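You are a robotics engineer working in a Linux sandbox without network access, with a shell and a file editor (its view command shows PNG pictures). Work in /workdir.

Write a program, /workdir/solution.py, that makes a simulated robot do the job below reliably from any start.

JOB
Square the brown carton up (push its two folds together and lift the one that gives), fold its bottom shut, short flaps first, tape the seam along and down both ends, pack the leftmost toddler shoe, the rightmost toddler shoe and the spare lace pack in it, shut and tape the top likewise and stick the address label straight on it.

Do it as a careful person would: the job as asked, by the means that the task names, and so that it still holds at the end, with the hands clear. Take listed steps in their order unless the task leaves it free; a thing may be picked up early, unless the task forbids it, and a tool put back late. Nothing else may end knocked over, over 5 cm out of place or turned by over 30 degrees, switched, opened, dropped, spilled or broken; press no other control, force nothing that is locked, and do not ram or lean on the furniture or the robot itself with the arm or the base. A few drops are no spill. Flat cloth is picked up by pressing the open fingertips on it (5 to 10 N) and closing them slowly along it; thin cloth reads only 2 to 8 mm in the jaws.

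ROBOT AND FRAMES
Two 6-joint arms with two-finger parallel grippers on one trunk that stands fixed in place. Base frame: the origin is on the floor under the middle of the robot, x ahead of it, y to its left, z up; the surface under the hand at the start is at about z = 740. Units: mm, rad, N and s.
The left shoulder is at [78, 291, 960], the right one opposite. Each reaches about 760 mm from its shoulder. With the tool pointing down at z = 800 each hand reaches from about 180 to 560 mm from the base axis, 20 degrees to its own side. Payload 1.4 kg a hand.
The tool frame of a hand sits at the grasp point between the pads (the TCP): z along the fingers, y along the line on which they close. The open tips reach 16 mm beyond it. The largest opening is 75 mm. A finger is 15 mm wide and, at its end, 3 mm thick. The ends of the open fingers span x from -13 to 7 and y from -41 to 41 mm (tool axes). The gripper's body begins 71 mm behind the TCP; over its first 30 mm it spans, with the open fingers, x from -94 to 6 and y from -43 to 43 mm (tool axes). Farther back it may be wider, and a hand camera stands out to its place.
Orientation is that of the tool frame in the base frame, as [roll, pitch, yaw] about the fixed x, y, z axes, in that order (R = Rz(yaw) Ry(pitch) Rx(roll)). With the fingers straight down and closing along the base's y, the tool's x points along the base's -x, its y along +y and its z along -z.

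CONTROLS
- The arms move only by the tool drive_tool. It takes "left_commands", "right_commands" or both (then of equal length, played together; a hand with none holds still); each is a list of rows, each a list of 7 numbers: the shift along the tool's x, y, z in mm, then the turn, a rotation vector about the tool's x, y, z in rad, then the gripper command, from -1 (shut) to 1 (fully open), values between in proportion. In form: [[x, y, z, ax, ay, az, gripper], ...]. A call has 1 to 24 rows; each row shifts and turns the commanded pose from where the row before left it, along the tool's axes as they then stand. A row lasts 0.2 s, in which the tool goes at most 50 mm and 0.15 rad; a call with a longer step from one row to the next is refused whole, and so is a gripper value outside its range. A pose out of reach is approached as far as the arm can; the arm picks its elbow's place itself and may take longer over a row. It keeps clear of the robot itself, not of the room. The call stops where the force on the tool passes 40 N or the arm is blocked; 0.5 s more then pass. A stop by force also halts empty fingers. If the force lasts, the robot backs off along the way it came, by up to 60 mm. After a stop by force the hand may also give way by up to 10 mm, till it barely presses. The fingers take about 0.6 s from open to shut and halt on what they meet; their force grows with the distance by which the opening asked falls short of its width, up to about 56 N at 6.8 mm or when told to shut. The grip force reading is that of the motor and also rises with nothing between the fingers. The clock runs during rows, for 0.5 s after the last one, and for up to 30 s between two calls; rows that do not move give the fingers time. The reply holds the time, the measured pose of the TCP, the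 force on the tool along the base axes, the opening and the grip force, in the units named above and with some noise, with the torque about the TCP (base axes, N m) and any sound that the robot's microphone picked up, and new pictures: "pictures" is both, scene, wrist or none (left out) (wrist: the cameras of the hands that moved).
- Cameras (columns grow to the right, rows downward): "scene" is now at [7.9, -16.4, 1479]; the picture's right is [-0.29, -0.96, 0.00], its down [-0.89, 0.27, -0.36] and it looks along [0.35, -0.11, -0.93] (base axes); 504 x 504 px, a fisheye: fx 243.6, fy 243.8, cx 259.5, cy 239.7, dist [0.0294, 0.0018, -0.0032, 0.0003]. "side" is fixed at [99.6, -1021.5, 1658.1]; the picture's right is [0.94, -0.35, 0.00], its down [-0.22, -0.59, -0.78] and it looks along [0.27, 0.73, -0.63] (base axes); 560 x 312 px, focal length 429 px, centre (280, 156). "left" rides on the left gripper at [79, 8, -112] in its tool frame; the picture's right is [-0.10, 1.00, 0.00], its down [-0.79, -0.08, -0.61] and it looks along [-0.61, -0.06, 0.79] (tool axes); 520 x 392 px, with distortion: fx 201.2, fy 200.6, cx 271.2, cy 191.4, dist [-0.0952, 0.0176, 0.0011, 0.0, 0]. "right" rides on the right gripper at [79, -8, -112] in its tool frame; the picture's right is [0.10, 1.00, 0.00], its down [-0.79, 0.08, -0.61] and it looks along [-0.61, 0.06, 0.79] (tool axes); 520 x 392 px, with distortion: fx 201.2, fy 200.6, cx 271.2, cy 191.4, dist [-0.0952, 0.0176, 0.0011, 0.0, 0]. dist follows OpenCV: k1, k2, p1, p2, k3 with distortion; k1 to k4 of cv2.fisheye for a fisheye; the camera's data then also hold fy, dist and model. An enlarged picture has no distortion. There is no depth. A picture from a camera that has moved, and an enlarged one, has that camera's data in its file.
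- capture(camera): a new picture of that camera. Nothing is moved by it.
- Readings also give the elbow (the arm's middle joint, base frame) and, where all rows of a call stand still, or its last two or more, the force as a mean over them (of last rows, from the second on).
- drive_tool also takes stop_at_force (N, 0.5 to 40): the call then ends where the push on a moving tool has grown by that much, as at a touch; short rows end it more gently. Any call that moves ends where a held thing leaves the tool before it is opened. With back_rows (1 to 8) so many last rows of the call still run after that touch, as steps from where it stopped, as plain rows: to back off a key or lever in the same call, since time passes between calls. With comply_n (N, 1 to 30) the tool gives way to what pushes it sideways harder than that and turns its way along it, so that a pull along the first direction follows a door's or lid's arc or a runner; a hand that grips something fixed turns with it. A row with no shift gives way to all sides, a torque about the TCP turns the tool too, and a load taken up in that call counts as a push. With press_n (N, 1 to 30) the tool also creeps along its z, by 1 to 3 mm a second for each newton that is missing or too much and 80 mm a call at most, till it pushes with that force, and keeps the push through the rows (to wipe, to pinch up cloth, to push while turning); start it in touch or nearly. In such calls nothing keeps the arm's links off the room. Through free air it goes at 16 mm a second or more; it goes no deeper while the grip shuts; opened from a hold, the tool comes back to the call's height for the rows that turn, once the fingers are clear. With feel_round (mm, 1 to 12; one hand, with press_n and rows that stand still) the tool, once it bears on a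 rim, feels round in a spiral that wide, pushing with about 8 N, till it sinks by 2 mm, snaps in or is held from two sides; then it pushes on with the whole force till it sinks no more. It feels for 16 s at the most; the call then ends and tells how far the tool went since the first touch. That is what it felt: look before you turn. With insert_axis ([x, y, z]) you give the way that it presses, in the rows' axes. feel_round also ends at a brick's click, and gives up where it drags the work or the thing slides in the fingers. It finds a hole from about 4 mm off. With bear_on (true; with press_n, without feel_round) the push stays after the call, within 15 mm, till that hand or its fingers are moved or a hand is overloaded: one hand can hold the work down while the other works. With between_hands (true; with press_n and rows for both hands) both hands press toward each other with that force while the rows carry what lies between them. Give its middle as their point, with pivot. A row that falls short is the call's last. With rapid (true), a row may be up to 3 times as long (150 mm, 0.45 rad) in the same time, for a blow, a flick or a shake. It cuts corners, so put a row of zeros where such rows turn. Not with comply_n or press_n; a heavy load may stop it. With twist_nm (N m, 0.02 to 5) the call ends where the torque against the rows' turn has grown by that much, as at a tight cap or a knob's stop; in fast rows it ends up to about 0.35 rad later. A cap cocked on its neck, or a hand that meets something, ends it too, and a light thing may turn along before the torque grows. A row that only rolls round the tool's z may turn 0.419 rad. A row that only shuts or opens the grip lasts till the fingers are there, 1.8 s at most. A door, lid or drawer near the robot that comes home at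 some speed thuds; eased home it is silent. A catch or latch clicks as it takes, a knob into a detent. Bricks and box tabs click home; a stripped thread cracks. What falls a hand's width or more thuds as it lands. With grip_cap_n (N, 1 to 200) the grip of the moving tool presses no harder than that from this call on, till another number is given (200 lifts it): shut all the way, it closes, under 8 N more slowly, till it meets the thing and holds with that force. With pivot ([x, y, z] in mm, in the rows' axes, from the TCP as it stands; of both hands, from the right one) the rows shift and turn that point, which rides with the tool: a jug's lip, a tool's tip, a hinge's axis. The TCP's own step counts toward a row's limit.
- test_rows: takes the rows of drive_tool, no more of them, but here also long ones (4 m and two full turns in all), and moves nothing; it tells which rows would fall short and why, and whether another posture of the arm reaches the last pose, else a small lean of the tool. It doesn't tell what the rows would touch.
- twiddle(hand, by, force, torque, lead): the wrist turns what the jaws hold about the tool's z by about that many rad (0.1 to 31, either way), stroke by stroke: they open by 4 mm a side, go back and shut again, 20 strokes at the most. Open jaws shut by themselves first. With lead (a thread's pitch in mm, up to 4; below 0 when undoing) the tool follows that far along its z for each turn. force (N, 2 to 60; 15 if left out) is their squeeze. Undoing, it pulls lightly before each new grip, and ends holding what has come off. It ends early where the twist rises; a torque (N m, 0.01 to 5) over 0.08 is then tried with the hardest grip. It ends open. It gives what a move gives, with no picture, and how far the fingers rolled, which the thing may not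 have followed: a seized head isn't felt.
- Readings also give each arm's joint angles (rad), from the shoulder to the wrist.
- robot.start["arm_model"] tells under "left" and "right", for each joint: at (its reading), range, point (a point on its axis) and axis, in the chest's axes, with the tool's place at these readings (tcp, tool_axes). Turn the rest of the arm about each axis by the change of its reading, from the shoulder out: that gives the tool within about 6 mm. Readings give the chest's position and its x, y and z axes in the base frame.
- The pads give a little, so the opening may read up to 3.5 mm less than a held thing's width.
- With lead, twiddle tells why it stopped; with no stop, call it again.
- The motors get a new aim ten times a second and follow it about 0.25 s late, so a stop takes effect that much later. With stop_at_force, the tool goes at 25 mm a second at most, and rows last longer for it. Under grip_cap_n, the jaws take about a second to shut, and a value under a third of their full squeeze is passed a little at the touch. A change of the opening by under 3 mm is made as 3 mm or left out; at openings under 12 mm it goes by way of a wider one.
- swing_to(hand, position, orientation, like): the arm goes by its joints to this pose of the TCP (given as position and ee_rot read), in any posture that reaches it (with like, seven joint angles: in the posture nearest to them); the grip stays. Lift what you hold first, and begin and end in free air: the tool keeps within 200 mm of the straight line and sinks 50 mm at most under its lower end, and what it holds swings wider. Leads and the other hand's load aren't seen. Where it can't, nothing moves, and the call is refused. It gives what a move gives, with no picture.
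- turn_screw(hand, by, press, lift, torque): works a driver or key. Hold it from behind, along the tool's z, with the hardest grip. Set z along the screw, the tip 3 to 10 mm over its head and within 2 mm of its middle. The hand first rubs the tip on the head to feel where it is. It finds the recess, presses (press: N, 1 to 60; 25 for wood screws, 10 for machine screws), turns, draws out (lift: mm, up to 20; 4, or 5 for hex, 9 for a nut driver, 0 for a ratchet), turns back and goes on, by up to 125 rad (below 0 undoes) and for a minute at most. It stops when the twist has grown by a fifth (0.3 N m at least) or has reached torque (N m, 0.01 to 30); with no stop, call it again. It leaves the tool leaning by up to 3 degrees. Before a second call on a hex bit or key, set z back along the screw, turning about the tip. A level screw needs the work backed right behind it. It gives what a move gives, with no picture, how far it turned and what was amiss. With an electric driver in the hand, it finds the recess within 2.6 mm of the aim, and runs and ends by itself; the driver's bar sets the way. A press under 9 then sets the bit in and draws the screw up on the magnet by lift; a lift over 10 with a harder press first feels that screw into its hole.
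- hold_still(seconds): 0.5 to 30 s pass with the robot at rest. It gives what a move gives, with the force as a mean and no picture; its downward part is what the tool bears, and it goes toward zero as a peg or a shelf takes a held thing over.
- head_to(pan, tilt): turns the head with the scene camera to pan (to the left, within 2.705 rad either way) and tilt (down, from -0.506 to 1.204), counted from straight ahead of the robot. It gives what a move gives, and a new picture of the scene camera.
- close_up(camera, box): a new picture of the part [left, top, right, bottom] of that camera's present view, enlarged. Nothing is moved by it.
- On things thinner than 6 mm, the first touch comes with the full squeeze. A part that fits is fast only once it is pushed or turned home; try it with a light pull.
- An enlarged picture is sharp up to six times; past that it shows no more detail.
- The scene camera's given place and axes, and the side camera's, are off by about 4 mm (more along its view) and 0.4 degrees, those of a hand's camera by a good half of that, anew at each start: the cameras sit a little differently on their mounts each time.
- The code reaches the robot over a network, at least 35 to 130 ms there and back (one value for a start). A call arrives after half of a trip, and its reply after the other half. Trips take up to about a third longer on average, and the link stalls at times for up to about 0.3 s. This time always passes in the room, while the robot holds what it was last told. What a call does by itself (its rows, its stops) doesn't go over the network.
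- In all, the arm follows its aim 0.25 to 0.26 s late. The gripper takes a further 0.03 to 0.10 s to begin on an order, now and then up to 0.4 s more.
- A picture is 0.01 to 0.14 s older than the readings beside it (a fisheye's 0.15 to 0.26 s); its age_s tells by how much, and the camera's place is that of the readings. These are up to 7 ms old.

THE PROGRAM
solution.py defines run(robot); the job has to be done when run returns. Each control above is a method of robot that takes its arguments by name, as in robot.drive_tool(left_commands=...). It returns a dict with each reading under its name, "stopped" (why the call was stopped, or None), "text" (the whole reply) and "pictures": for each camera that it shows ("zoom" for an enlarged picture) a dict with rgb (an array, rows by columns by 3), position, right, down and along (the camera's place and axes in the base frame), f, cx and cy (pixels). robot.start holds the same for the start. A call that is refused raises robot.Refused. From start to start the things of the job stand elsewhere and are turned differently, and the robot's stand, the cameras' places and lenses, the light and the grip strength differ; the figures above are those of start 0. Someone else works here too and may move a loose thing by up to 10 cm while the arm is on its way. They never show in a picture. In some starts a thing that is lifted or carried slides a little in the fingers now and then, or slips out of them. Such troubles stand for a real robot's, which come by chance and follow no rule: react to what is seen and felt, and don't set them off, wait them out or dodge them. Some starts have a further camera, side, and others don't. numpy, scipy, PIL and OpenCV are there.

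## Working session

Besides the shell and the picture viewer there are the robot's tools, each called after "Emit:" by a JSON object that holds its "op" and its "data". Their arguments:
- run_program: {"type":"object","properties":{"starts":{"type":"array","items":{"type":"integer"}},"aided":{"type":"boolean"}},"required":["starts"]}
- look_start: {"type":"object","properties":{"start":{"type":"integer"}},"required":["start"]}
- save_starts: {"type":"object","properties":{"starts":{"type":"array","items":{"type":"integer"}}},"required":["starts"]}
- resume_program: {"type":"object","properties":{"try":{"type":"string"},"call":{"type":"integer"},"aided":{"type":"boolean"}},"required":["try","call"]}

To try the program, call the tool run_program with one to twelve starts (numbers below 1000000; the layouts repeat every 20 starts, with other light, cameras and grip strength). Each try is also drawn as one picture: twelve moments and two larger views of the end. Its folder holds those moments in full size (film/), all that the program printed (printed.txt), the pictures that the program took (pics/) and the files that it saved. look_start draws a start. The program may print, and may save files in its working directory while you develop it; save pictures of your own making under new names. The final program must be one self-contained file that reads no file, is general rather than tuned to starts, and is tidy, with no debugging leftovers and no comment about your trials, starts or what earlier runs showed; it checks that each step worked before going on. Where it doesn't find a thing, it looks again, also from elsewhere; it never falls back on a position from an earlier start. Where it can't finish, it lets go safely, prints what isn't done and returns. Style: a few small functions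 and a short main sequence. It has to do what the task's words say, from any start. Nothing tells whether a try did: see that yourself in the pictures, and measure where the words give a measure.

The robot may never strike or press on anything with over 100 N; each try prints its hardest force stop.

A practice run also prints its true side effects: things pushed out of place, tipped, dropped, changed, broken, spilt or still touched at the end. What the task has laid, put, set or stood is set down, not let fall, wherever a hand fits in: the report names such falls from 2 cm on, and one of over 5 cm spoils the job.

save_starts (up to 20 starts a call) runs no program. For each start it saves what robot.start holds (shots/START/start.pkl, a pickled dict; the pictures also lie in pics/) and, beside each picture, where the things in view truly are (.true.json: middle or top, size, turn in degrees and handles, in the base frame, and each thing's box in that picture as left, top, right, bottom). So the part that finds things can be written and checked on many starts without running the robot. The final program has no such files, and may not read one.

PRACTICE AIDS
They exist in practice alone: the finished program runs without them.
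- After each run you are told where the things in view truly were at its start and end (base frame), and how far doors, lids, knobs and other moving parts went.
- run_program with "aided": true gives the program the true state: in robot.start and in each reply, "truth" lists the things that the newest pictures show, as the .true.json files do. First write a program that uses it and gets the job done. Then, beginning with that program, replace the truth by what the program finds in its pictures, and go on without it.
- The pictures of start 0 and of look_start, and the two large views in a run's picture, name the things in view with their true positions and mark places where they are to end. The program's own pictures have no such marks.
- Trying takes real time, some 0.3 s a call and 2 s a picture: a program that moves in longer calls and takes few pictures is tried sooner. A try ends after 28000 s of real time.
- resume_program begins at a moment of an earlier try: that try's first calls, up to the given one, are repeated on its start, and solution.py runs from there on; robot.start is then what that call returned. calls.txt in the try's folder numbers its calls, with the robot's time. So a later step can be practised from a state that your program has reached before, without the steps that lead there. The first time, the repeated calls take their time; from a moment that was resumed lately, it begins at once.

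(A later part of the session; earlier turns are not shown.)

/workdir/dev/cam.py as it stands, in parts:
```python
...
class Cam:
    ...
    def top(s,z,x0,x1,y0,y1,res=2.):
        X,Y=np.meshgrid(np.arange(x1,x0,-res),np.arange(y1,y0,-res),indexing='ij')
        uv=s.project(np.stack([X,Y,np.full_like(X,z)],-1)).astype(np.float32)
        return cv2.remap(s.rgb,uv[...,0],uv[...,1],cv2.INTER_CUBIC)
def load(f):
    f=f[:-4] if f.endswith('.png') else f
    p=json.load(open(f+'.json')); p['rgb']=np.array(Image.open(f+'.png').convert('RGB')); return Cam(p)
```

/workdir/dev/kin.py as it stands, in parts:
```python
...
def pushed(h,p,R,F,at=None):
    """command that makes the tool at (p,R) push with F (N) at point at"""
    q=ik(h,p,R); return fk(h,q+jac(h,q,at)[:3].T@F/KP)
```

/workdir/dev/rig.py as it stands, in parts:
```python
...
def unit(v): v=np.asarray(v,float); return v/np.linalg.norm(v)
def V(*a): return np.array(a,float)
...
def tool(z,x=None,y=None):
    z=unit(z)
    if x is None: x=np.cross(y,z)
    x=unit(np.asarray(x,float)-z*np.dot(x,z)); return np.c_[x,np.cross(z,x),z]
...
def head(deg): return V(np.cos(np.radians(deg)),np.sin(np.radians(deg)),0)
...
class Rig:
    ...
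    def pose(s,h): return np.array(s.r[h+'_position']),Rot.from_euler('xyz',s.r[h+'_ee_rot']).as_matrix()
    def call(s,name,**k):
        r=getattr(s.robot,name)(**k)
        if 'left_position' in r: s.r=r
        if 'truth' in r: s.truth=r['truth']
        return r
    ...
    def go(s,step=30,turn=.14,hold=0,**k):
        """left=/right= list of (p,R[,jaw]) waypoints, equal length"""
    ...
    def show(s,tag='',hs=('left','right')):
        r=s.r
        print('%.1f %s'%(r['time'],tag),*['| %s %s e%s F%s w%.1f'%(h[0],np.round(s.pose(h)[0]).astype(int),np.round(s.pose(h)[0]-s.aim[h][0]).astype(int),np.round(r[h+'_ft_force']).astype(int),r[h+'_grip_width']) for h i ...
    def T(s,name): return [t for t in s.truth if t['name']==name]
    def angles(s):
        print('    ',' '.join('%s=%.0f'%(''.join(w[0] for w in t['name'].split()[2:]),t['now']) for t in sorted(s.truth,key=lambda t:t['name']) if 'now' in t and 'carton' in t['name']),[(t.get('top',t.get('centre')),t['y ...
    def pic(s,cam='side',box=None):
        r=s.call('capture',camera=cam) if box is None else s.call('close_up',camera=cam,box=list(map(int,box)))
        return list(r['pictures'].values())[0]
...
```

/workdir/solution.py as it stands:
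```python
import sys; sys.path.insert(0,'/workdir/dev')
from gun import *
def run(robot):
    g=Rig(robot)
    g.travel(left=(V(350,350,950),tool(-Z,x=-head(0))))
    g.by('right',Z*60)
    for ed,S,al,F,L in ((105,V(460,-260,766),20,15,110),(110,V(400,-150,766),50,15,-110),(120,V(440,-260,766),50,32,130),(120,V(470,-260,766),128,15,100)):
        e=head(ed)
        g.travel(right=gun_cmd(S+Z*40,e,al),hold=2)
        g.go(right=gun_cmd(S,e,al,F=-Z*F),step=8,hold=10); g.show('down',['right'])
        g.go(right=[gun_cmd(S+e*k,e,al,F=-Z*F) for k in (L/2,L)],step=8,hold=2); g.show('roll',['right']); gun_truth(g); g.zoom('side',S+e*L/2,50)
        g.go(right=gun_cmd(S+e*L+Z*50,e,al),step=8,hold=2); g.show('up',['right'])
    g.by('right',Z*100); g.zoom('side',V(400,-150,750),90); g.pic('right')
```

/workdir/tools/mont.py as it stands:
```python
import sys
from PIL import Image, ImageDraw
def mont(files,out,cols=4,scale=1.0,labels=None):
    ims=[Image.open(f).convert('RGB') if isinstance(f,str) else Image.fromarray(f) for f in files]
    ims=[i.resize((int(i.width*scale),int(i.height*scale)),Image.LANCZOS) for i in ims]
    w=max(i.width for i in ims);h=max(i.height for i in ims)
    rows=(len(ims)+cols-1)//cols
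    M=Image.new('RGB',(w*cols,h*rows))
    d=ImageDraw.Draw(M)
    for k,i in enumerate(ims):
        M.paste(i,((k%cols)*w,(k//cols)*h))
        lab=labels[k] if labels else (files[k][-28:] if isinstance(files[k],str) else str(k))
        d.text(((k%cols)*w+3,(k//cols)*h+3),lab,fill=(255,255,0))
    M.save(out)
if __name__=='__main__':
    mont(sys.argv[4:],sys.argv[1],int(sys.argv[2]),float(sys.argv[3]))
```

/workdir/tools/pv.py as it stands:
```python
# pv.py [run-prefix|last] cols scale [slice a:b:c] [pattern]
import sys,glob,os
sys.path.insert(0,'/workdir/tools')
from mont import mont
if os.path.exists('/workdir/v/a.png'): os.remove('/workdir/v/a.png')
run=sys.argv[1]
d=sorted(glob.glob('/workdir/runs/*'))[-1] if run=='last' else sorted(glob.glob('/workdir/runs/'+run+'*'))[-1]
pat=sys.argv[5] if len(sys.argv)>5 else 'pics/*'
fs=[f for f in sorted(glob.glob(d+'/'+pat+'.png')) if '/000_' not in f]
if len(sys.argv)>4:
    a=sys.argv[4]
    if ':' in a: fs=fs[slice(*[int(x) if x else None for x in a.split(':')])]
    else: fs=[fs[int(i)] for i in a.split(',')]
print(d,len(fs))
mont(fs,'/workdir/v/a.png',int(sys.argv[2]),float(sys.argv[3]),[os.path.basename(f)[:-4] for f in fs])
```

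Emit:
{"op": "resume_program", "data": {"try": "011_start3", "call": 21, "aided": true}}

```text
start 3: the program ran to its end; ended at 112 s after 33 calls; force stops 0; side effects: parcel gun is still touched; picture: runs/014_start3/film.png
truly, at the start (base frame, mm): brown carton middle [405.0, -44.0, 742.0], turned -102.0 degrees; toddler shoe middle [570.0, 231.0, 771.0], turned -128.0 degrees; brown carton inside top [362.0, -34.0, 828.0], turned -102.0 degrees; toddler shoe middle [501.0, 129.0, 771.0], turned -113.0 degrees; spare lace pack middle [434.0, 261.0, 754.0], turned -31.0 degrees; address label middle [673.0, 30.0, 815.0], turned -102.0 degrees; brown carton front bottom flap middle [313.0, -24.0, 742.0], turned to 0.0 degrees (shut 90.0, open 0.0); brown carton left bottom flap middle [325.0, 10.0, 749.0], turned to 0.0 degrees (shut 90.0, open 0.0); brown carton back bottom flap middle [278.0, -190.0, 752.0], turned to 0.0 degrees (shut 90.0, open 0.0); brown carton right bottom flap middle [274.0, -225.0, 745.0], turned to -0.0 degrees (shut 90.0, open 0.0); brown carton left wall middle [413.0, -9.0, 749.0], turned to 2.0 degrees (shut 90.0, open 0.0); brown carton back wall middle [370.0, -210.0, 752.0], turned to 178.0 degrees (shut 90.0, open 0.0); brown carton right wall middle [362.0, -244.0, 745.0], turned to 2.0 degrees (shut 90.0, open 0.0); brown carton left top flap middle [500.0, -28.0, 749.0], turned to 0.0 degrees (shut 90.0, open 0.0); brown carton front top flap middle [497.0, -63.0, 742.0], turned to 0.0 degrees (shut 90.0, open 0.0); brown carton back top flap middle [461.0, -229.0, 752.0], turned to 0.0 degrees (shut 90.0, open 0.0)
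truly, at the end (base frame, mm): toddler shoe middle [570.0, 231.0, 771.0], turned -128.0 degrees; brown carton inside top [374.0, 12.0, 828.0], turned -108.0 degrees; toddler shoe middle [501.0, 129.0, 771.0], turned -113.0 degrees; spare lace pack middle [434.0, 261.0, 754.0], turned -31.0 degrees; address label middle [673.0, 30.0, 815.0], turned -102.0 degrees; red tape gun middle [449.0, -307.0, 1029.0], turned 170.0 degrees; carton leaflet middle [658.0, -373.0, 873.0], turned -107.0 degrees; brown carton right top flap middle [439.0, -224.0, 745.0], turned to 0.0 degrees (shut 90.0, open 0.0); brown carton back top flap middle [453.0, -192.0, 751.0], turned to 0.3 degrees (shut 90.0, open 0.0); brown carton left bottom flap middle [342.0, 60.0, 749.0], turned to 0.1 degrees (shut 90.0, open 0.0); brown carton right wall middle [353.0, -197.0, 745.0], turned to 2.0 degrees (shut 90.0, open 0.0); brown carton back wall middle [364.0, -163.0, 752.0], turned to 178.0 degrees (shut 90.0, open 0.0); brown carton left wall middle [427.0, 32.0, 749.0], turned to 2.0 degrees (shut 90.0, open 0.0); brown carton front bottom flap middle [327.0, 28.0, 742.0], turned to 0.0 degrees (shut 90.0, open 0.0); brown carton back bottom flap middle [275.0, -134.0, 752.0], turned to 0.0 degrees (shut 90.0, open 0.0); brown carton front top flap middle [506.0, -30.0, 742.0], turned to 0.0 degrees (shut 90.0, open 0.0)
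truly, parts that move: brown carton front bottom flap turns from 90 (shut) to 0 (open) degrees: 0 at the start, 0 to 0 on the way, 0 at the end; brown carton left bottom flap turns from 90 (shut) to 0 (open) degrees: 0 at the start, 0 to 0.1 on the way, 0.1 at the end; brown carton back bottom flap turns from 90 (shut) to 0 (open) degrees: 0 at the start, 0 to 0 on the way, 0 at the end; brown carton right bottom flap turns from 90 (shut) to 0 (open) degrees: -0 at the start, -0 to -0 on the way, -0 at the end; brown carton left wall turns from 90 (shut) to 0 (open) degrees: 2 at the start, 2 to 2 on the way, 2 at the end; brown carton back wall turns from 90 (shut) to 0 (open) degrees: 178 at the start, 178 to 178 on the way, 178 at the end; brown carton right wall turns from 90 (shut) to 0 (open) degrees: 2 at the start, 2 to 2 on the way, 2 at the end; brown carton left top flap turns from 90 (shut) to 0 (open) degrees: 0 at the start, 0 to 0 on the way, 0 at the end
45.5 down | r [417 -95 861] e[ -4 -21  22] F[-1 -1 11] w22.4
49.7 roll | r [389   2 857] e[ -4 -44  28] F[ 1 -6 10] w22.4
    gun [394.0, -64.0, 856.0] -78.0 90 [307.0, 125.0, 58.0] in tool c [ 59.54 -20.81  19.68] h [-24.4   -1.15 -22.1 ] []
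54.0 up | r [389   7 910] e[  3   6 -25] F[ 0  1 -6] w21.8
61.5 down | r [365 -51 940] e[13 -4 44] F[-1 -1 13] w21.8
65.7 roll | r [ 405 -157  936] e[26  3 51] F[ 0  4 10] w21.8
    gun [411.0, -207.0, 905.0] -73.0 91 [307.0, 125.0, 58.0] in tool c [ 53.42 -18.26  17.43] h [-30.52  -2.24 -25.79] []
70.4 up | r [ 405 -161  984] e[-10   0 -31] F[ 0  0 -8] w21.8
   ! ["right hand out of reach, approached as far as the arm can: row 9 (row 9: the arm would meet the robot's body; short by 6.0 mm and 0.017 rad)"]
79.7 down | r [ 367 -190  909] e[108  23 117] F[ 1  2 24] w23.5
84.7 roll | r [ 265 -120  832] e[  1 -52  -1] F[ 4 -9  2] w22.1
    gun [250.0, -181.0, 834.0] -114.0 40 [307.0, 125.0, 58.0] in tool c [ 57.19 -20.03 -16.  ] h [-35.31  -3.27  -4.01] []
91.4 up | r [ 326  -63 1000] e[-7  0 -8] F[ 0  0 -7] w21.8
101.9 down | r [ 558 -422  882] e[-4  2 25] F[ 2 -2  1] w21.8
105.8 roll | r [ 509 -335  876] e[-1 -4 11] F[ 4 -3 -2] w21.8
    gun [468.0, -354.0, 838.0] 179.0 51 [307.0, 125.0, 58.0] in tool c [ 54.37 -13.22 -19.77] h [-38.46  -1.88  -2.27] []
110.1 up | r [ 490 -297  967] e[-5 -5 -5] F[ 0  0 -6] w21.8
```

```bash
cd /workdir && python tools/pv.py last 3 0.8 0:6 'pics/*zoom'
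```

```text
/workdir/runs/014_start3 5
```

View /workdir/v/a.png

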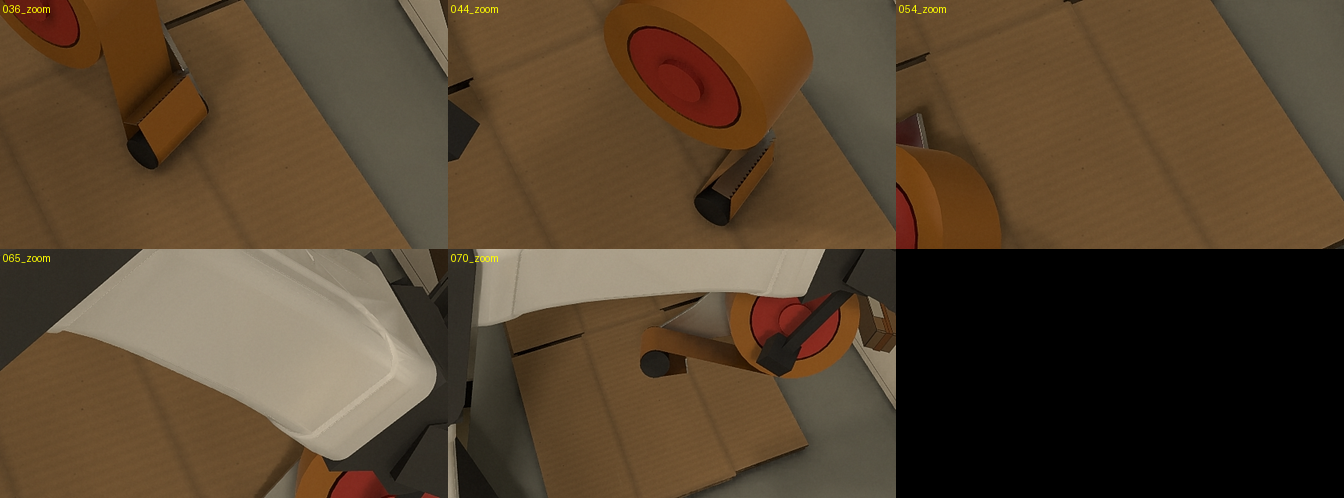

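```bash
cd /workdir
python - <<'E'
import json,glob
for k in (0,3):
    seen={}
    for f in sorted(glob.glob(f'shots/{k}/pics/*.true.json')):
        d=json.load(open(f))
        d=d if isinstance(d,list) else d.get('things',d)
        for t in d: seen[(t['name'],str(t.get('centre',t.get('top'))))]=t
    for t in seen.values():
        if 'flap' in t['name'] or 'wall' in t['name']: continue
        print(k,{a:b for a,b in t.items() if a!='box'})
E
ls tools v
```

```text
0 {'name': 'toddler shoe', 'centre': [511.0, 138.0, 771.0], 'size': [54.0, 143.0, 63.0], 'yaw': -123.0, 'tilt': 0, 'foot_top_z': [740.0, 803.0]}
0 {'name': 'brown carton inside', 'top': [297.0, -66.0, 828.0], 'size': [228.0, 158.0], 'yaw': -126.0}
0 {'name': 'toddler shoe', 'centre': [458.0, 65.0, 771.0], 'size': [54.0, 143.0, 63.0], 'yaw': -129.0, 'tilt': 0, 'foot_top_z': [740.0, 803.0]}
0 {'name': 'spare lace pack', 'centre': [656.0, 110.0, 754.0], 'size': [75.0, 45.0, 28.0], 'yaw': -42.0, 'tilt': 0, 'foot_top_z': [740.0, 768.0]}
0 {'name': 'address label', 'centre': [611.0, 4.0, 815.0], 'size': [76.0, 114.0, 0.0], 'yaw': -126.0, 'tilt': 0, 'foot_top_z': [814.0, 816.0]}
0 {'name': 'label feeder', 'centre': [633.0, -11.0, 777.0], 'size': [120.0, 118.0, 75.0], 'yaw': -126.0, 'tilt': 0, 'foot_top_z': [740.0, 815.0]}
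0 {'name': 'red tape gun', 'centre': [212.0, -561.0, 769.0], 'size': [307.0, 125.0, 58.0], 'yaw': 54.0, 'tilt': 0, 'foot_top_z': [740.0, 798.0], 'handles': [[172.0, -647.0, 769.0]]}
3 {'name': 'brown carton', 'centre': [405.0, -44.0, 742.0], 'size': [240.0, 101.0, 4.0], 'yaw': -102.0, 'tilt': 0, 'foot_top_z': [740.0, 743.0]}
3 {'name': 'toddler shoe', 'centre': [570.0, 231.0, 771.0], 'size': [54.0, 143.0, 63.0], 'yaw': -128.0, 'tilt': 0, 'foot_top_z': [740.0, 803.0]}
3 {'name': 'brown carton inside', 'top': [362.0, -34.0, 828.0], 'size': [228.0, 158.0], 'yaw': -102.0}
3 {'name': 'toddler shoe', 'centre': [501.0, 129.0, 771.0], 'size': [54.0, 143.0, 63.0], 'yaw': -113.0, 'tilt': 0, 'foot_top_z': [740.0, 803.0]}
3 {'name': 'spare lace pack', 'centre': [434.0, 261.0, 754.0], 'size': [75.0, 45.0, 28.0], 'yaw': -31.0, 'tilt': 0, 'foot_top_z': [740.0, 768.0]}
3 {'name': 'address label', 'centre': [673.0, 30.0, 815.0], 'size': [76.0, 114.0, 0.0], 'yaw': -102.0, 'tilt': 0, 'foot_top_z': [814.0, 816.0]}
tools:
mont.py
pv.py

v:
a.png
b.png
```

```bash
cd /workdir && cat > tools/layouts.py <<'E'
import sys; sys.path.insert(0,'/workdir/dev')
import json,glob,numpy as np,cv2
from cam import load
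from PIL import Image
def things(k):
    seen={}
    for f in sorted(glob.glob(f'/workdir/shots/{k}/pics/*.true.json')):
        d=json.load(open(f)); d=d if isinstance(d,list) else d.get('things',d)
        for t in d: seen[(t['name'],str(t.get('centre',t.get('top'))))]=t
    return list(seen.values())
if __name__=='__main__':
    res=3.2; x0,x1,y0,y1=0,900,-700,400; ims=[]
    for k in map(int,sys.argv[1:]):
        im=load(f'shots/{k}/pics/000_scene.png').top(742,x0,x1,y0,y1,res).copy()
        P=lambda p:(int((y1-p[1])/res),int((x1-p[0])/res))
        for x in range(0,901,100): cv2.line(im,P((x,y0)),P((x,y0+15)),(255,255,0)); cv2.line(im,P((x,-8)),P((x,8)),(255,255,0))
        for y in range(-700,401,100): cv2.line(im,P((392,y)),P((408,y)),(255,255,0))
        for t in things(k):
            if 'flap' in t['name'] or 'wall' in t['name'] or 'centre' not in t or t['name']=='brown carton': continue
            a=np.radians(t['yaw']); ex=np.array([np.cos(a),np.sin(a)]); ey=np.array([-ex[1],ex[0]]); c=np.array(t['centre'][:2]); s=t['size']
            cv2.polylines(im,[np.array([P(c+ex*i*s[0]/2+ey*j*s[1]/2) for i,j in((1,1),(1,-1),(-1,-1),(-1,1))])],True,(0,255,0))
        cv2.putText(im,str(k),(4,16),0,.6,(255,0,0),2); ims.append(im)
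    n=4; ims+=[ims[0]*0]*(-len(ims)%n)
    Image.fromarray(np.vstack([np.hstack(ims[i:i+n]) for i in range(0,len(ims),n)])).save('v/a.png')
E
python tools/layouts.py $(seq 0 19)
```

```text
(no output)
```

View /workdir/v/a.png

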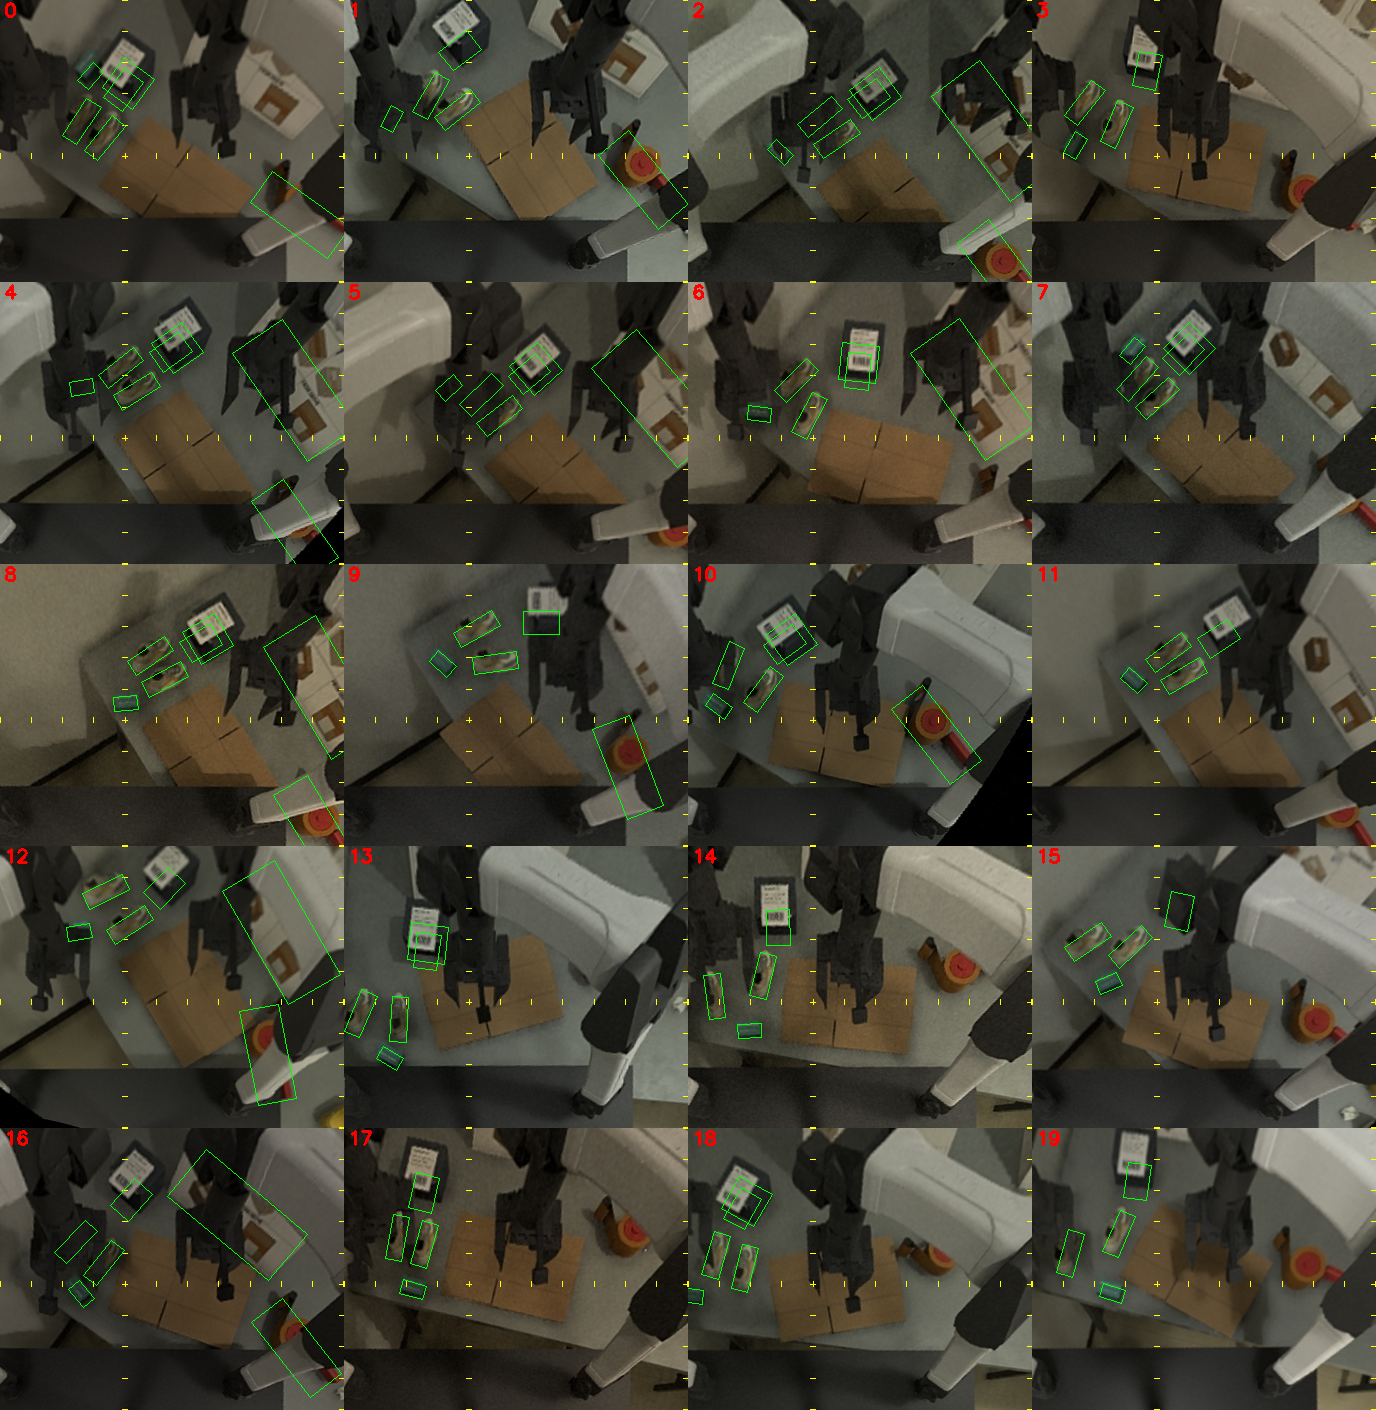

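```bash
cd /workdir && ls runs/009_start3 && cat runs/009_start3/solution.py 2>/dev/null; cat runs/009_start3/printed.txt | cut -c1-200; cat runs/009_start3/calls.txt | cut -c1-80 | head -30
```

```text
calls.txt
film
film.png
log.jsonl
pics
printed.txt
solution.py
import sys; sys.path.insert(0,'/workdir/dev')
from rig import *
def run(robot):
    g=Rig(robot)
    t=g.T('brown carton left wall')[0]; yaw=g.T('brown carton inside')[0]['yaw']
    a=head(yaw); u=np.cross(Z,a)   # a: to the right, u: away (top)
    L=V(*t['centre'])-a*85; L[2]=740   # left fold
    def ang(): 
        w=g.T('brown carton right wall')+g.T('brown carton left wall')+g.T('brown carton back wall')
        print('    ',[(t['now'],t['centre']) for t in w]); return w[0]['now']
    Rl=tool(-Z+a*.75,x=-u); Rr=tool(-Z,x=-u)
    g.go(left=(L-a*30+Z*100,Rl,-1),right=(L+a*440+Z*100,Rr,-1))
    g.go(left=(L-a*30+Z*10,Rl,-1),right=(L+a*440+Z*13,Rr,-1),step=12)
    g.go(left=(L-a*2+Z*12,None),right=(L+a*408+Z*14,None),step=4,hold=2)
    g.go(left=pushed('left',g.pose('left')[0],Rl,a*8-Z*2),right=pushed('right',g.pose('right')[0],Rr,-a*8),step=6,hold=2); g.show('in')
    pl,pr=g.pose('left')[0],g.pose('right')[0]
    g.pic('scene')
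    for F,th in ((25,3),(25,8),(15,15),(8,25),(5,40),(4,60),(3,80),(3,95),(3,105)):
        k=np.radians(th); p=pr+a*170*(np.cos(k)-1)+Z*170*np.sin(k); d=unit(p-pl)
        g.go(left=pushed('left',pl,Rl,a*F-Z*2),right=pushed('right',p,tool(-Z-a*np.tan(np.radians(min(th/2,40))),x=-u),-d*F),step=6,hold=1); g.show((F,th)); ang()
        if g.r['stopped']: return
    g.pic('scene'); g.pic('right')
    g.by('right',a*100,step=10); g.pic('scene'); g.show('rel'); ang()
    g.call('hold_still',seconds=10); ang(); g.pic('left')
10.2 in | l [438  76 763] e[11 25 -4] F[-5  9  2] w0.0 | r [ 344 -332  756] e[ -9 -29  -2] F[-2 -6  0] w0.0
13.7 (25, 3) | l [435  72 764] e[ 38  79 -35] F[ 4 24  3] w0.0 | r [ 339 -327  760] e[-28 -90 -24] F[ -6 -21  -2] w0.0
     [(3.5, [355.0, -246.0, 747.0]), (3.5, [410.0, -12.0, 751.0]), (176.5, [363.0, -212.0, 756.0])]
15.2 (25, 8) | l [435  72 764] e[ 38  79 -35] F[ 4 23  1] w0.0 | r [ 338 -326  775] e[-25 -89 -26] F[ -6 -20   0] w0.0
     [(8.4, [354.0, -246.0, 754.0]), (8.4, [410.0, -12.0, 758.0]), (171.6, [363.0, -210.0, 770.0])]
17.4 (15, 15) | l [437  74 764] e[ 22  49 -17] F[ 6 13  2] w0.0 | r [ 338 -325  793] e[-19 -53 -17] F[ -4 -11  -1] w0.0
     [(14.7, [354.0, -244.0, 763.0]), (14.7, [411.0, -10.0, 767.0]), (165.3, [363.0, -207.0, 789.0])]
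19.2 (8, 25) | l [438  76 763] e[12 26 -6] F[1 8 2] w0.0 | r [ 341 -318  821] e[-12 -30 -11] F[-4 -6 -1] w0.0
     [(24.8, [356.0, -240.0, 778.0]), (24.8, [412.0, -5.0, 781.0]), (155.2, [366.0, -198.0, 817.0])]
21.5 (5, 40) | l [439  77 762] e[ 9 16 -1] F[1 5 1] w0.0 | r [ 346 -299  856] e[ -9 -21 -12] F[-1 -6  0] w0.0
     [(38.7, [359.0, -230.0, 795.0]), (38.7, [415.0, 6.0, 798.0]), (141.3, [372.0, -177.0, 852.0])]
24.1 (4, 60) | l [439  77 761] e[ 8 13  0] F[2 3 1] w0.0 | r [ 360 -250  895] e[ -4 -10  -9] F[-1 -4 -2] w0.0
     [(62.5, [366.0, -206.0, 819.0]), (62.5, [422.0, 31.0, 820.0]), (117.5, [385.0, -125.0, 896.0])]
26.7 (3, 80) | l [439  78 761] e[7 9 1] F[0 1 1] w0.0 | r [ 372 -197  916] e[-2 -7 -6] F[ 1 -4  0] w0.0
     [(52.1, [368.0, -183.0, 899.0]), (52.1, [424.0, 42.0, 825.0]), (127.9, [389.0, -97.0, 943.0])]
29.1 (3, 95) | l [440  78 761] e[ 7 10  1] F[1 3 1] w0.0 | r [ 381 -155  923] e[-2 -7  0] F[-5 -2 -1] w0.0
     [(44.0, [373.0, -152.0, 952.0]), (44.0, [425.0, 50.0, 827.0]), (136.0, [393.0, -70.0, 973.0])]
31.0 (3, 105) | l [440  78 761] e[ 7 10  1] F[1 3 2] w0.0 | r [ 387 -125  921] e[-2 -6  3] F[-4 -3  1] w0.0
     [(35.4, [375.0, -129.0, 982.0]), (35.4, [425.0, 51.0, 827.0]), (144.6, [394.0, -57.0, 988.0])]
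33.9 rel | l [437  74 762] e[5 6 2] F[-1  2  2] w0.0 | r [ 370 -216  913] e[ 2  2 -5] F[ 3  0 -2] w0.0
     [(34.8, [370.0, -189.0, 923.0]), (34.8, [419.0, 25.0, 819.0]), (145.2, [385.0, -121.0, 947.0])]
     [(34.8, [370.0, -189.0, 923.0]), (34.8, [419.0, 25.0, 819.0]), (145.2, [385.0, -121.0, 947.0])]
1 3.1 s drive_tool
2 5.3 s drive_tool
3 8.2 s drive_tool
4 10.2 s drive_tool
5 10.3 s capture
6 13.7 s drive_tool
7 15.2 s drive_tool
8 17.4 s drive_tool
9 19.2 s drive_tool
10 21.5 s drive_tool
11 24.1 s drive_tool
12 26.7 s drive_tool
13 29.1 s drive_tool
14 31.0 s drive_tool
15 31.1 s capture
16 31.2 s capture
17 33.9 s drive_tool
18 34.0 s capture
19 44.6 s hold_still
20 44.7 s capture
```

```bash
cd /workdir && cat > solution.py <<'E'
import sys; sys.path.insert(0,'/workdir/dev')
from rig import *
def run(robot):
    g=Rig(robot)
    t=g.T('brown carton left wall')[0]; yaw=g.T('brown carton inside')[0]['yaw']
    a=head(yaw); u=np.cross(Z,a)   # a: to the right, u: away (top)
    L=V(*t['centre'])-a*85; L[2]=740   # left fold
    def ang(): 
        w=g.T('brown carton right wall')+g.T('brown carton left wall')+g.T('brown carton back wall')
        print('    ',[(t['now'],t['centre']) for t in w[:2]]); return w[0]['now']
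    Rl=tool(-Z+a*.75,x=-u); Rr=tool(-Z,x=-u)
    g.go(left=(L-a*30+Z*100,Rl,-1),right=(L+a*440+Z*100,Rr,-1))
    g.go(left=(L-a*30+Z*10,Rl,-1),right=(L+a*440+Z*13,Rr,-1),step=12)
    g.go(left=(L-a*2+Z*12,None),right=(L+a*408+Z*14,None),step=4,hold=2)
    g.go(left=pushed('left',g.pose('left')[0],Rl,a*8-Z*2),right=pushed('right',g.pose('right')[0],Rr,-a*8),step=6,hold=2); g.show('in')
    pl,pr=g.pose('left')[0],g.pose('right')[0]
    g.pic('scene')
    for F,th in ((25,3),(25,8),(15,15),(8,25),(5,40),(3,60),(2,80),(1,100),(1,118)):
        k=np.radians(th); p=pr+a*170*(np.cos(k)-1)+Z*(170*np.sin(k)-np.clip(th-25,0,30)*.4); d=unit(p-pl)
        tl=np.radians(np.clip(th-45,37,56)); R=tool(-Z*np.cos(tl)+a*np.sin(tl),x=-u)
        g.go(left=pushed('left',pl+16*(Rl[:,2]-R[:,2]),R,a*F-Z*3),right=pushed('right',p,Rr,-d*F),step=6,hold=1); g.show((F,th)); ang()
        if g.r['stopped']: return
    g.pic('side')
    g.go(right=(pr-a*110+Z*150,None),step=10); g.pic('scene'); g.show('rel'); ang()
    g.call('hold_still',seconds=10); ang(); g.pic('side'); g.angles()
E
```

```text
(no output)
```

Emit:
{"op": "run_program", "data": {"starts": [3], "aided": true}}

```text
start 3: the program ran to its end; ended at 47 s after 19 calls; force stops 0; side effects: shoe carton left is still touched; shoe carton right is still touched; toddler right is still touched; picture: runs/015_start3/film.png
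truly, at the start (base frame, mm): brown carton middle [405.0, -44.0, 742.0], turned -102.0 degrees; toddler shoe middle [570.0, 231.0, 771.0], turned -128.0 degrees; brown carton inside top [362.0, -34.0, 828.0], turned -102.0 degrees; toddler shoe middle [501.0, 129.0, 771.0], turned -113.0 degrees; spare lace pack middle [434.0, 261.0, 754.0], turned -31.0 degrees; address label middle [673.0, 30.0, 815.0], turned -102.0 degrees; brown carton front bottom flap middle [313.0, -24.0, 742.0], turned to 0.0 degrees (shut 90.0, open 0.0); brown carton left bottom flap middle [325.0, 10.0, 749.0], turned to 0.0 degrees (shut 90.0, open 0.0); brown carton back bottom flap middle [278.0, -190.0, 752.0], turned to 0.0 degrees (shut 90.0, open 0.0); brown carton right bottom flap middle [274.0, -225.0, 745.0], turned to -0.0 degrees (shut 90.0, open 0.0); brown carton left wall middle [413.0, -9.0, 749.0], turned to 2.0 degrees (shut 90.0, open 0.0); brown carton back wall middle [370.0, -210.0, 752.0], turned to 178.0 degrees (shut 90.0, open 0.0); brown carton right wall middle [362.0, -244.0, 745.0], turned to 2.0 degrees (shut 90.0, open 0.0); brown carton left top flap middle [500.0, -28.0, 749.0], turned to 0.0 degrees (shut 90.0, open 0.0); brown carton front top flap middle [497.0, -63.0, 742.0], turned to 0.0 degrees (shut 90.0, open 0.0); brown carton back top flap middle [461.0, -229.0, 752.0], turned to 0.0 degrees (shut 90.0, open 0.0)
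truly, at the end (base frame, mm): brown carton middle [404.0, -55.0, 752.0], turned -105.0 degrees; toddler shoe middle [570.0, 231.0, 771.0], turned -128.0 degrees; brown carton inside top [359.0, -50.0, 839.0], turned -105.0 degrees; toddler shoe middle [503.0, 132.0, 768.0], turned -113.0 degrees; spare lace pack middle [434.0, 261.0, 754.0], turned -31.0 degrees; address label middle [673.0, 30.0, 815.0], turned -102.0 degrees; brown carton left wall middle [430.0, 39.0, 847.0], turned to 79.1 degrees (shut 90.0, open 0.0); brown carton right wall middle [365.0, -195.0, 825.0], turned to 79.1 degrees (shut 90.0, open 0.0); brown carton right top flap middle [452.0, -218.0, 825.0], turned to -0.0 degrees (shut 90.0, open 0.0); brown carton left top flap middle [516.0, 14.0, 846.0], turned to 1.3 degrees (shut 90.0, open 0.0); brown carton left bottom flap middle [343.0, 63.0, 847.0], turned to 0.0 degrees (shut 90.0, open 0.0); brown carton back wall middle [391.0, -100.0, 919.0], turned to 100.9 degrees (shut 90.0, open 0.0); brown carton right bottom flap middle [278.0, -171.0, 825.0], turned to -0.0 degrees (shut 90.0, open 0.0); brown carton back top flap middle [482.0, -125.0, 919.0], turned to 0.0 degrees (shut 90.0, open 0.0); brown carton front top flap middle [494.0, -80.0, 752.0], turned to 0.1 degrees (shut 90.0, open 0.0); brown carton back bottom flap middle [301.0, -75.0, 919.0], turned to 0.0 degrees (shut 90.0, open 0.0)
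truly, parts that move: brown carton front bottom flap turns from 90 (shut) to 0 (open) degrees: 0 at the start, 0 to 0.4 on the way, 0.4 at the end; brown carton left bottom flap turns from 90 (shut) to 0 (open) degrees: 0 at the start, 0 to 0 on the way, 0 at the end; brown carton back bottom flap turns from 90 (shut) to 0 (open) degrees: 0 at the start, 0 to 0 on the way, 0 at the end; brown carton right bottom flap turns from 90 (shut) to 0 (open) degrees: -0 at the start, -0 to -0 on the way, -0 at the end; brown carton left wall turns from 90 (shut) to 0 (open) degrees: 2 at the start, 2 to 125.2 on the way, 79.1 at the end; brown carton back wall turns from 90 (shut) to 0 (open) degrees: 178 at the start, 54.8 to 178 on the way, 100.9 at the end; brown carton right wall turns from 90 (shut) to 0 (open) degrees: 2 at the start, 2 to 125.2 on the way, 79.1 at the end; brown carton left top flap turns from 90 (shut) to 0 (open) degrees: 0 at the start, 0 to 1.4 on the way, 1.3 at the end
10.3 in | l [437  75 763] e[11 25 -4] F[-3  8  2] w0.0 | r [ 344 -334  756] e[ -9 -28  -2] F[-3 -6  1] w0.0
13.8 (25, 3) | l [434  71 764] e[ 38  78 -31] F[ 2 24  2] w0.0 | r [ 342 -329  761] e[-26 -90 -22] F[ -4 -23  -2] w0.0
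     [(3.7, [356.0, -248.0, 747.0]), (3.7, [411.0, -14.0, 751.0])]
15.2 (25, 8) | l [434  71 764] e[ 38  78 -31] F[ 2 23  2] w0.0 | r [ 341 -328  774] e[-26 -90 -23] F[ -7 -21  -1] w0.0
     [(8.2, [356.0, -247.0, 754.0]), (8.2, [411.0, -13.0, 758.0])]
17.5 (15, 15) | l [436  73 763] e[ 22  48 -13] F[ 3 13  3] w0.0 | r [ 342 -326  794] e[-19 -55 -11] F[ -4 -14  -1] w0.0
     [(15.0, [356.0, -246.0, 764.0]), (15.0, [412.0, -11.0, 768.0])]
19.3 (8, 25) | l [437  75 762] e[13 25 -2] F[1 7 1] w0.0 | r [ 344 -318  821] e[-13 -30  -7] F[-1 -8 -3] w0.0
     [(24.6, [357.0, -242.0, 777.0]), (24.6, [413.0, -6.0, 781.0])]
21.3 (5, 40) | l [438  76 762] e[ 9 15  3] F[6 5 3] w0.0 | r [ 348 -301  852] e[-11 -24  -6] F[-3 -7 -1] w0.0
     [(36.8, [359.0, -233.0, 793.0]), (36.8, [415.0, 3.0, 796.0])]
24.0 (3, 60) | l [438  78 761] e[7 9 5] F[3 3 1] w0.0 | r [ 356 -264  890] e[-11 -25   0] F[-3 -7  1] w0.0
     [(54.5, [364.0, -214.0, 812.0]), (54.5, [420.0, 22.0, 814.0])]
26.9 (2, 80) | l [438  78 760] e[6 6 6] F[2 3 1] w0.0 | r [ 368 -204  916] e[ -8 -15   6] F[-4 -4  2] w0.0
     [(78.5, [370.0, -184.0, 827.0]), (78.5, [428.0, 53.0, 828.0])]
29.7 (1, 100) | l [445  77 777] e[10 -3 30] F[-4  2 10] w0.0 | r [ 385 -145  912] e[ -2 -10   2] F[-4 -3 -1] w0.0
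     [(106.2, [380.0, -156.0, 829.0]), (106.2, [439.0, 80.0, 847.0])]
32.3 (1, 118) | l [445  76 780] e[11 -4 33] F[-5  3 11] w0.0 | r [ 392 -101  896] e[ -6 -15   4] F[-7 -6  0] w0.0
     [(125.1, [382.0, -131.0, 819.0]), (125.1, [446.0, 102.0, 842.0])]
36.1 rel | l [446  77 780] e[12 -3 33] F[-4  3 11] w0.0 | r [ 366 -226  903] e[-1  1 -2] F[4 1 0] w0.0
     [(79.1, [365.0, -194.0, 825.0]), (79.1, [429.0, 40.0, 847.0])]
     [(79.1, [365.0, -195.0, 825.0]), (79.1, [430.0, 39.0, 847.0])]
     bbf=0 btf=0 bw=101 ftf=0 lbf=0 ltf=1 lw=79 rbf=-0 rtf=-0 rw=79 [([404.0, -55.0, 752.0], -105.0, 5), ([359.0, -50.0, 839.0], -105.0, None)]
```

```bash
cd /workdir
cat > solution.py <<'E'
import sys; sys.path.insert(0,'/workdir/dev')
from rig import *
def run(robot):
    g=Rig(robot)
    t=g.T('brown carton left wall')[0]; yaw=g.T('brown carton inside')[0]['yaw']
    a=head(yaw); u=np.cross(Z,a)   # a: to the right, u: away (top)
    L=V(*t['centre'])-a*85; L[2]=740   # left fold
    def ang(): 
        w=g.T('brown carton right wall')+g.T('brown carton left wall')+g.T('brown carton back wall')
        print('    ',[(t['now'],t['centre']) for t in w[:2]]); return w[0]['now']
    Rl=tool(-Z+a*.75,x=-u); Rr=tool(-Z,x=-u)
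    g.go(left=(L-a*30+Z*100,Rl,-1),right=(L+a*440+Z*100,Rr,-1))
    g.go(left=(L-a*30+Z*10,Rl,-1),right=(L+a*440+Z*13,Rr,-1),step=12)
    g.go(left=(L-a*2+Z*12,None),right=(L+a*408+Z*14,None),step=4,hold=2)
    g.go(left=pushed('left',g.pose('left')[0],Rl,a*8-Z*2),right=pushed('right',g.pose('right')[0],Rr,-a*8),step=6,hold=2); g.show('in')
    pl,pr=g.pose('left')[0],g.pose('right')[0]
    g.pic('scene')
    def at(F,th,sh,out=0,lout=0):
        k=np.radians(th); p=pr+a*(170*(np.cos(k)-1)+sh+out)+Z*(170*np.sin(k)-np.clip(th-25,0,30)*.4); d=unit(p-pl-a*sh)
        tl=np.radians(np.clip(sh*.5+5,37,55)); R=tool(-Z*np.cos(tl)+a*np.sin(tl),x=-u)
        return dict(left=pushed('left',pl+a*(sh-lout)+16*(Rl[:,2]-R[:,2]),R,a*F-Z*1),right=pushed('right',p,Rr,-d*F))
    def arc(ths,sh,**k):
        W=[at(1,t,sh,**k) for t in ths]; g.go(left=[w['left'] for w in W],right=[w['right'] for w in W],step=10,hold=2); g.show(ths[-1]); return ang()
    for F,th in ((25,3),(25,8),(15,15),(8,25),(5,40),(3,60),(2,80),(1,95)):
        g.go(**at(F,th,110*(1-np.cos(np.radians(th)))),step=6,hold=1); g.show((F,th)); ang()
        if g.r['stopped']: return
    sh=120
    arc([80,60,45],sh,out=10)
    arc([60,80,95],sh); g.call('hold_still',seconds=30); ang()
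    arc([80,60,45],sh,out=10)
    arc([60,80,100,115],sh)
    arc([100,80,65,55],sh,out=10)
    arc([60,80,100,115],sh); g.pic('side')
    g.go(left=(g.aim['left'][0]-a*140+Z*130,None),step=12); ang()
    def solo(ths,out=0): g.go(right=[at(1,t,sh,out)['right'] for t in ths],step=8,hold=2); g.show(ths[-1]); ang()
    solo([125,135]); g.pic('side'); solo([120,100,80,65],10)
    g.pic('side'); g.angles()
E
```

```text
(no output)
```

Emit:
{"op": "run_program", "data": {"starts": [3], "aided": true}}

```text
start 3: the program ran to its end; ended at 26 s after 13 calls; force stops 1, the hardest at 40 N; side effects: shoe carton is still touched; shoe carton right is still touched; shoe carton left is still touched; picture: runs/016_start3/film.png
truly, at the start (base frame, mm): brown carton middle [405.0, -44.0, 742.0], turned -102.0 degrees; toddler shoe middle [570.0, 231.0, 771.0], turned -128.0 degrees; brown carton inside top [362.0, -34.0, 828.0], turned -102.0 degrees; toddler shoe middle [501.0, 129.0, 771.0], turned -113.0 degrees; spare lace pack middle [434.0, 261.0, 754.0], turned -31.0 degrees; address label middle [673.0, 30.0, 815.0], turned -102.0 degrees; brown carton front bottom flap middle [313.0, -24.0, 742.0], turned to 0.0 degrees (shut 90.0, open 0.0); brown carton left bottom flap middle [325.0, 10.0, 749.0], turned to 0.0 degrees (shut 90.0, open 0.0); brown carton back bottom flap middle [278.0, -190.0, 752.0], turned to 0.0 degrees (shut 90.0, open 0.0); brown carton right bottom flap middle [274.0, -225.0, 745.0], turned to -0.0 degrees (shut 90.0, open 0.0); brown carton left wall middle [413.0, -9.0, 749.0], turned to 2.0 degrees (shut 90.0, open 0.0); brown carton back wall middle [370.0, -210.0, 752.0], turned to 178.0 degrees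 (shut 90.0, open 0.0); brown carton right wall middle [362.0, -244.0, 745.0], turned to 2.0 degrees (shut 90.0, open 0.0); brown carton left top flap middle [500.0, -28.0, 749.0], turned to 0.0 degrees (shut 90.0, open 0.0); brown carton front top flap middle [497.0, -63.0, 742.0], turned to 0.0 degrees (shut 90.0, open 0.0); brown carton back top flap middle [461.0, -229.0, 752.0], turned to 0.0 degrees (shut 90.0, open 0.0)
truly, at the end (base frame, mm): brown carton middle [403.0, -70.0, 762.0], turned -105.0 degrees; toddler shoe middle [570.0, 231.0, 771.0], turned -128.0 degrees; brown carton inside top [364.0, -44.0, 848.0], turned -105.0 degrees; toddler shoe middle [416.0, 171.0, 771.0], turned -114.0 degrees; spare lace pack middle [434.0, 261.0, 754.0], turned -31.0 degrees; address label middle [673.0, 30.0, 815.0], turned -102.0 degrees; brown carton left wall middle [419.0, -13.0, 804.0], turned to 34.0 degrees (shut 90.0, open 0.0); brown carton right wall middle [355.0, -244.0, 842.0], turned to 34.0 degrees (shut 90.0, open 0.0); brown carton left top flap middle [506.0, -37.0, 804.0], turned to 0.0 degrees (shut 90.0, open 0.0); brown carton back wall middle [371.0, -187.0, 884.0], turned to 146.0 degrees (shut 90.0, open 0.0); brown carton right bottom flap middle [269.0, -220.0, 842.0], turned to -0.0 degrees (shut 90.0, open 0.0); brown carton left bottom flap middle [332.0, 11.0, 804.0], turned to 0.0 degrees (shut 90.0, open 0.0); brown carton front top flap middle [494.0, -95.0, 762.0], turned to 0.0 degrees (shut 90.0, open 0.0); brown carton back top flap middle [461.0, -212.0, 884.0], turned to 0.0 degrees (shut 90.0, open 0.0); brown carton back bottom flap middle [280.0, -162.0, 884.0], turned to 0.0 degrees (shut 90.0, open 0.0); brown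 carton front bottom flap middle [313.0, -45.0, 762.0], turned to 0.0 degrees (shut 90.0, open 0.0)
truly, parts that move: brown carton front bottom flap turns from 90 (shut) to 0 (open) degrees: 0 at the start, 0 to 0 on the way, 0 at the end; brown carton left bottom flap turns from 90 (shut) to 0 (open) degrees: 0 at the start, 0 to 0 on the way, 0 at the end; brown carton back bottom flap turns from 90 (shut) to 0 (open) degrees: 0 at the start, 0 to 0 on the way, 0 at the end; brown carton right bottom flap turns from 90 (shut) to 0 (open) degrees: -0 at the start, -0 to -0 on the way, -0 at the end; brown carton left wall turns from 90 (shut) to 0 (open) degrees: 2 at the start, 2 to 34 on the way, 34 at the end; brown carton back wall turns from 90 (shut) to 0 (open) degrees: 178 at the start, 146 to 178 on the way, 146 at the end; brown carton right wall turns from 90 (shut) to 0 (open) degrees: 2 at the start, 2 to 34 on the way, 34 at the end; brown carton left top flap turns from 90 (shut) to 0 (open) degrees: 0 at the start, 0 to 0 on the way, 0 at the end
9.9 in | l [437  83 761] e[ 9 19 -4] F[-6  6  2] w0.0 | r [ 346 -327  756] e[ -8 -22  -2] F[-4 -4  0] w0.0
13.7 (25, 3) | l [434  79 763] e[ 37  79 -39] F[ 1 22  0] w0.0 | r [ 343 -321  761] e[-28 -90 -23] F[ -1 -25  -2] w0.0
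     [(3.7, [359.0, -241.0, 747.0]), (3.7, [413.0, -6.0, 751.0])]
15.2 (25, 8) | l [434  78 763] e[ 37  80 -39] F[ 2 23  1] w0.0 | r [ 342 -320  775] e[-29 -89 -23] F[ -6 -22   0] w0.0
     [(8.3, [358.0, -240.0, 754.0]), (8.3, [413.0, -6.0, 758.0])]
17.4 (15, 15) | l [436  80 762] e[ 22  53 -21] F[-2 15  1] w0.0 | r [ 343 -318  794] e[-20 -51 -11] F[ -3 -13  -1] w0.0
     [(15.1, [359.0, -239.0, 764.0]), (15.1, [414.0, -4.0, 768.0])]
19.4 (8, 25) | l [438  80 761] e[14 34 -9] F[ 2 10  2] w0.0 | r [ 343 -318  821] e[-13 -27  -8] F[-2 -7 -2] w0.0
     [(15.8, [359.0, -239.0, 784.0]), (15.8, [415.0, -4.0, 774.0])]
21.4 (5, 40) | l [437  78 761] e[12 37 -4] F[ 5 11  4] w0.0 | r [ 345 -313  851] e[-10 -18  -8] F[-1 -6 -2] w0.0
     [(13.8, [360.0, -236.0, 810.0]), (13.8, [415.0, -3.0, 778.0])]
23.5 (3, 60) | l [437  73 761] e[15 53 -1] F[ 2 16  7] w0.0 | r [ 346 -307  885] e[-10 -20  -5] F[ 0 -5 -1] w0.0
     [(12.9, [361.0, -232.0, 838.0]), (13.0, [416.0, -4.0, 784.0])]
25.3 (2, 80) | l [441  62 761] e[26 69  4] F[ 1 23 13] w0.0 | r [ 342 -301  908] e[-17 -30  -2] F[-3 -7 -1] w0.0
     [(21.3, [358.0, -235.0, 851.0]), (21.3, [421.0, -8.0, 795.0])]
   STOP stopped in row 2 (left hand): the force on the tool passed its limit at 40 N (the readings
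26.2 (1, 95) | l [449  53 760] e[0 0 0] F[ 1  1 -1] w0.0 | r [ 341 -305  910] e[0 0 0] F[3 0 1] w0.0
     [(34.0, [355.0, -244.0, 842.0]), (34.0, [419.0, -13.0, 804.0])]
```

```bash
cd /workdir
python - <<'E'
s=open('solution.py').read()
s=s.replace("+16*(Rl[:,2]-R[:,2]),R,a*F-Z*1)","+16*(Rl[:,2]-R[:,2])+Z*(10 if sh else 0),R,a*F-Z*(0 if sh else 2))")
s=s.replace("(3,60),(2,80),(1,95)):\n        g.go(**at(F,th,110*(1-np.cos(np.radians(th)))),step=6,hold=1)","(3,60),(2,80)):\n        g.go(**at(F,th,0),step=6,hold=1)")
s=s.replace("    sh=120\n","    sh=120\n    arc([80],1); arc([80],sh); arc([95],sh)\n")
open('solution.py','w').write(s)
E
```

```text
(no output)
```

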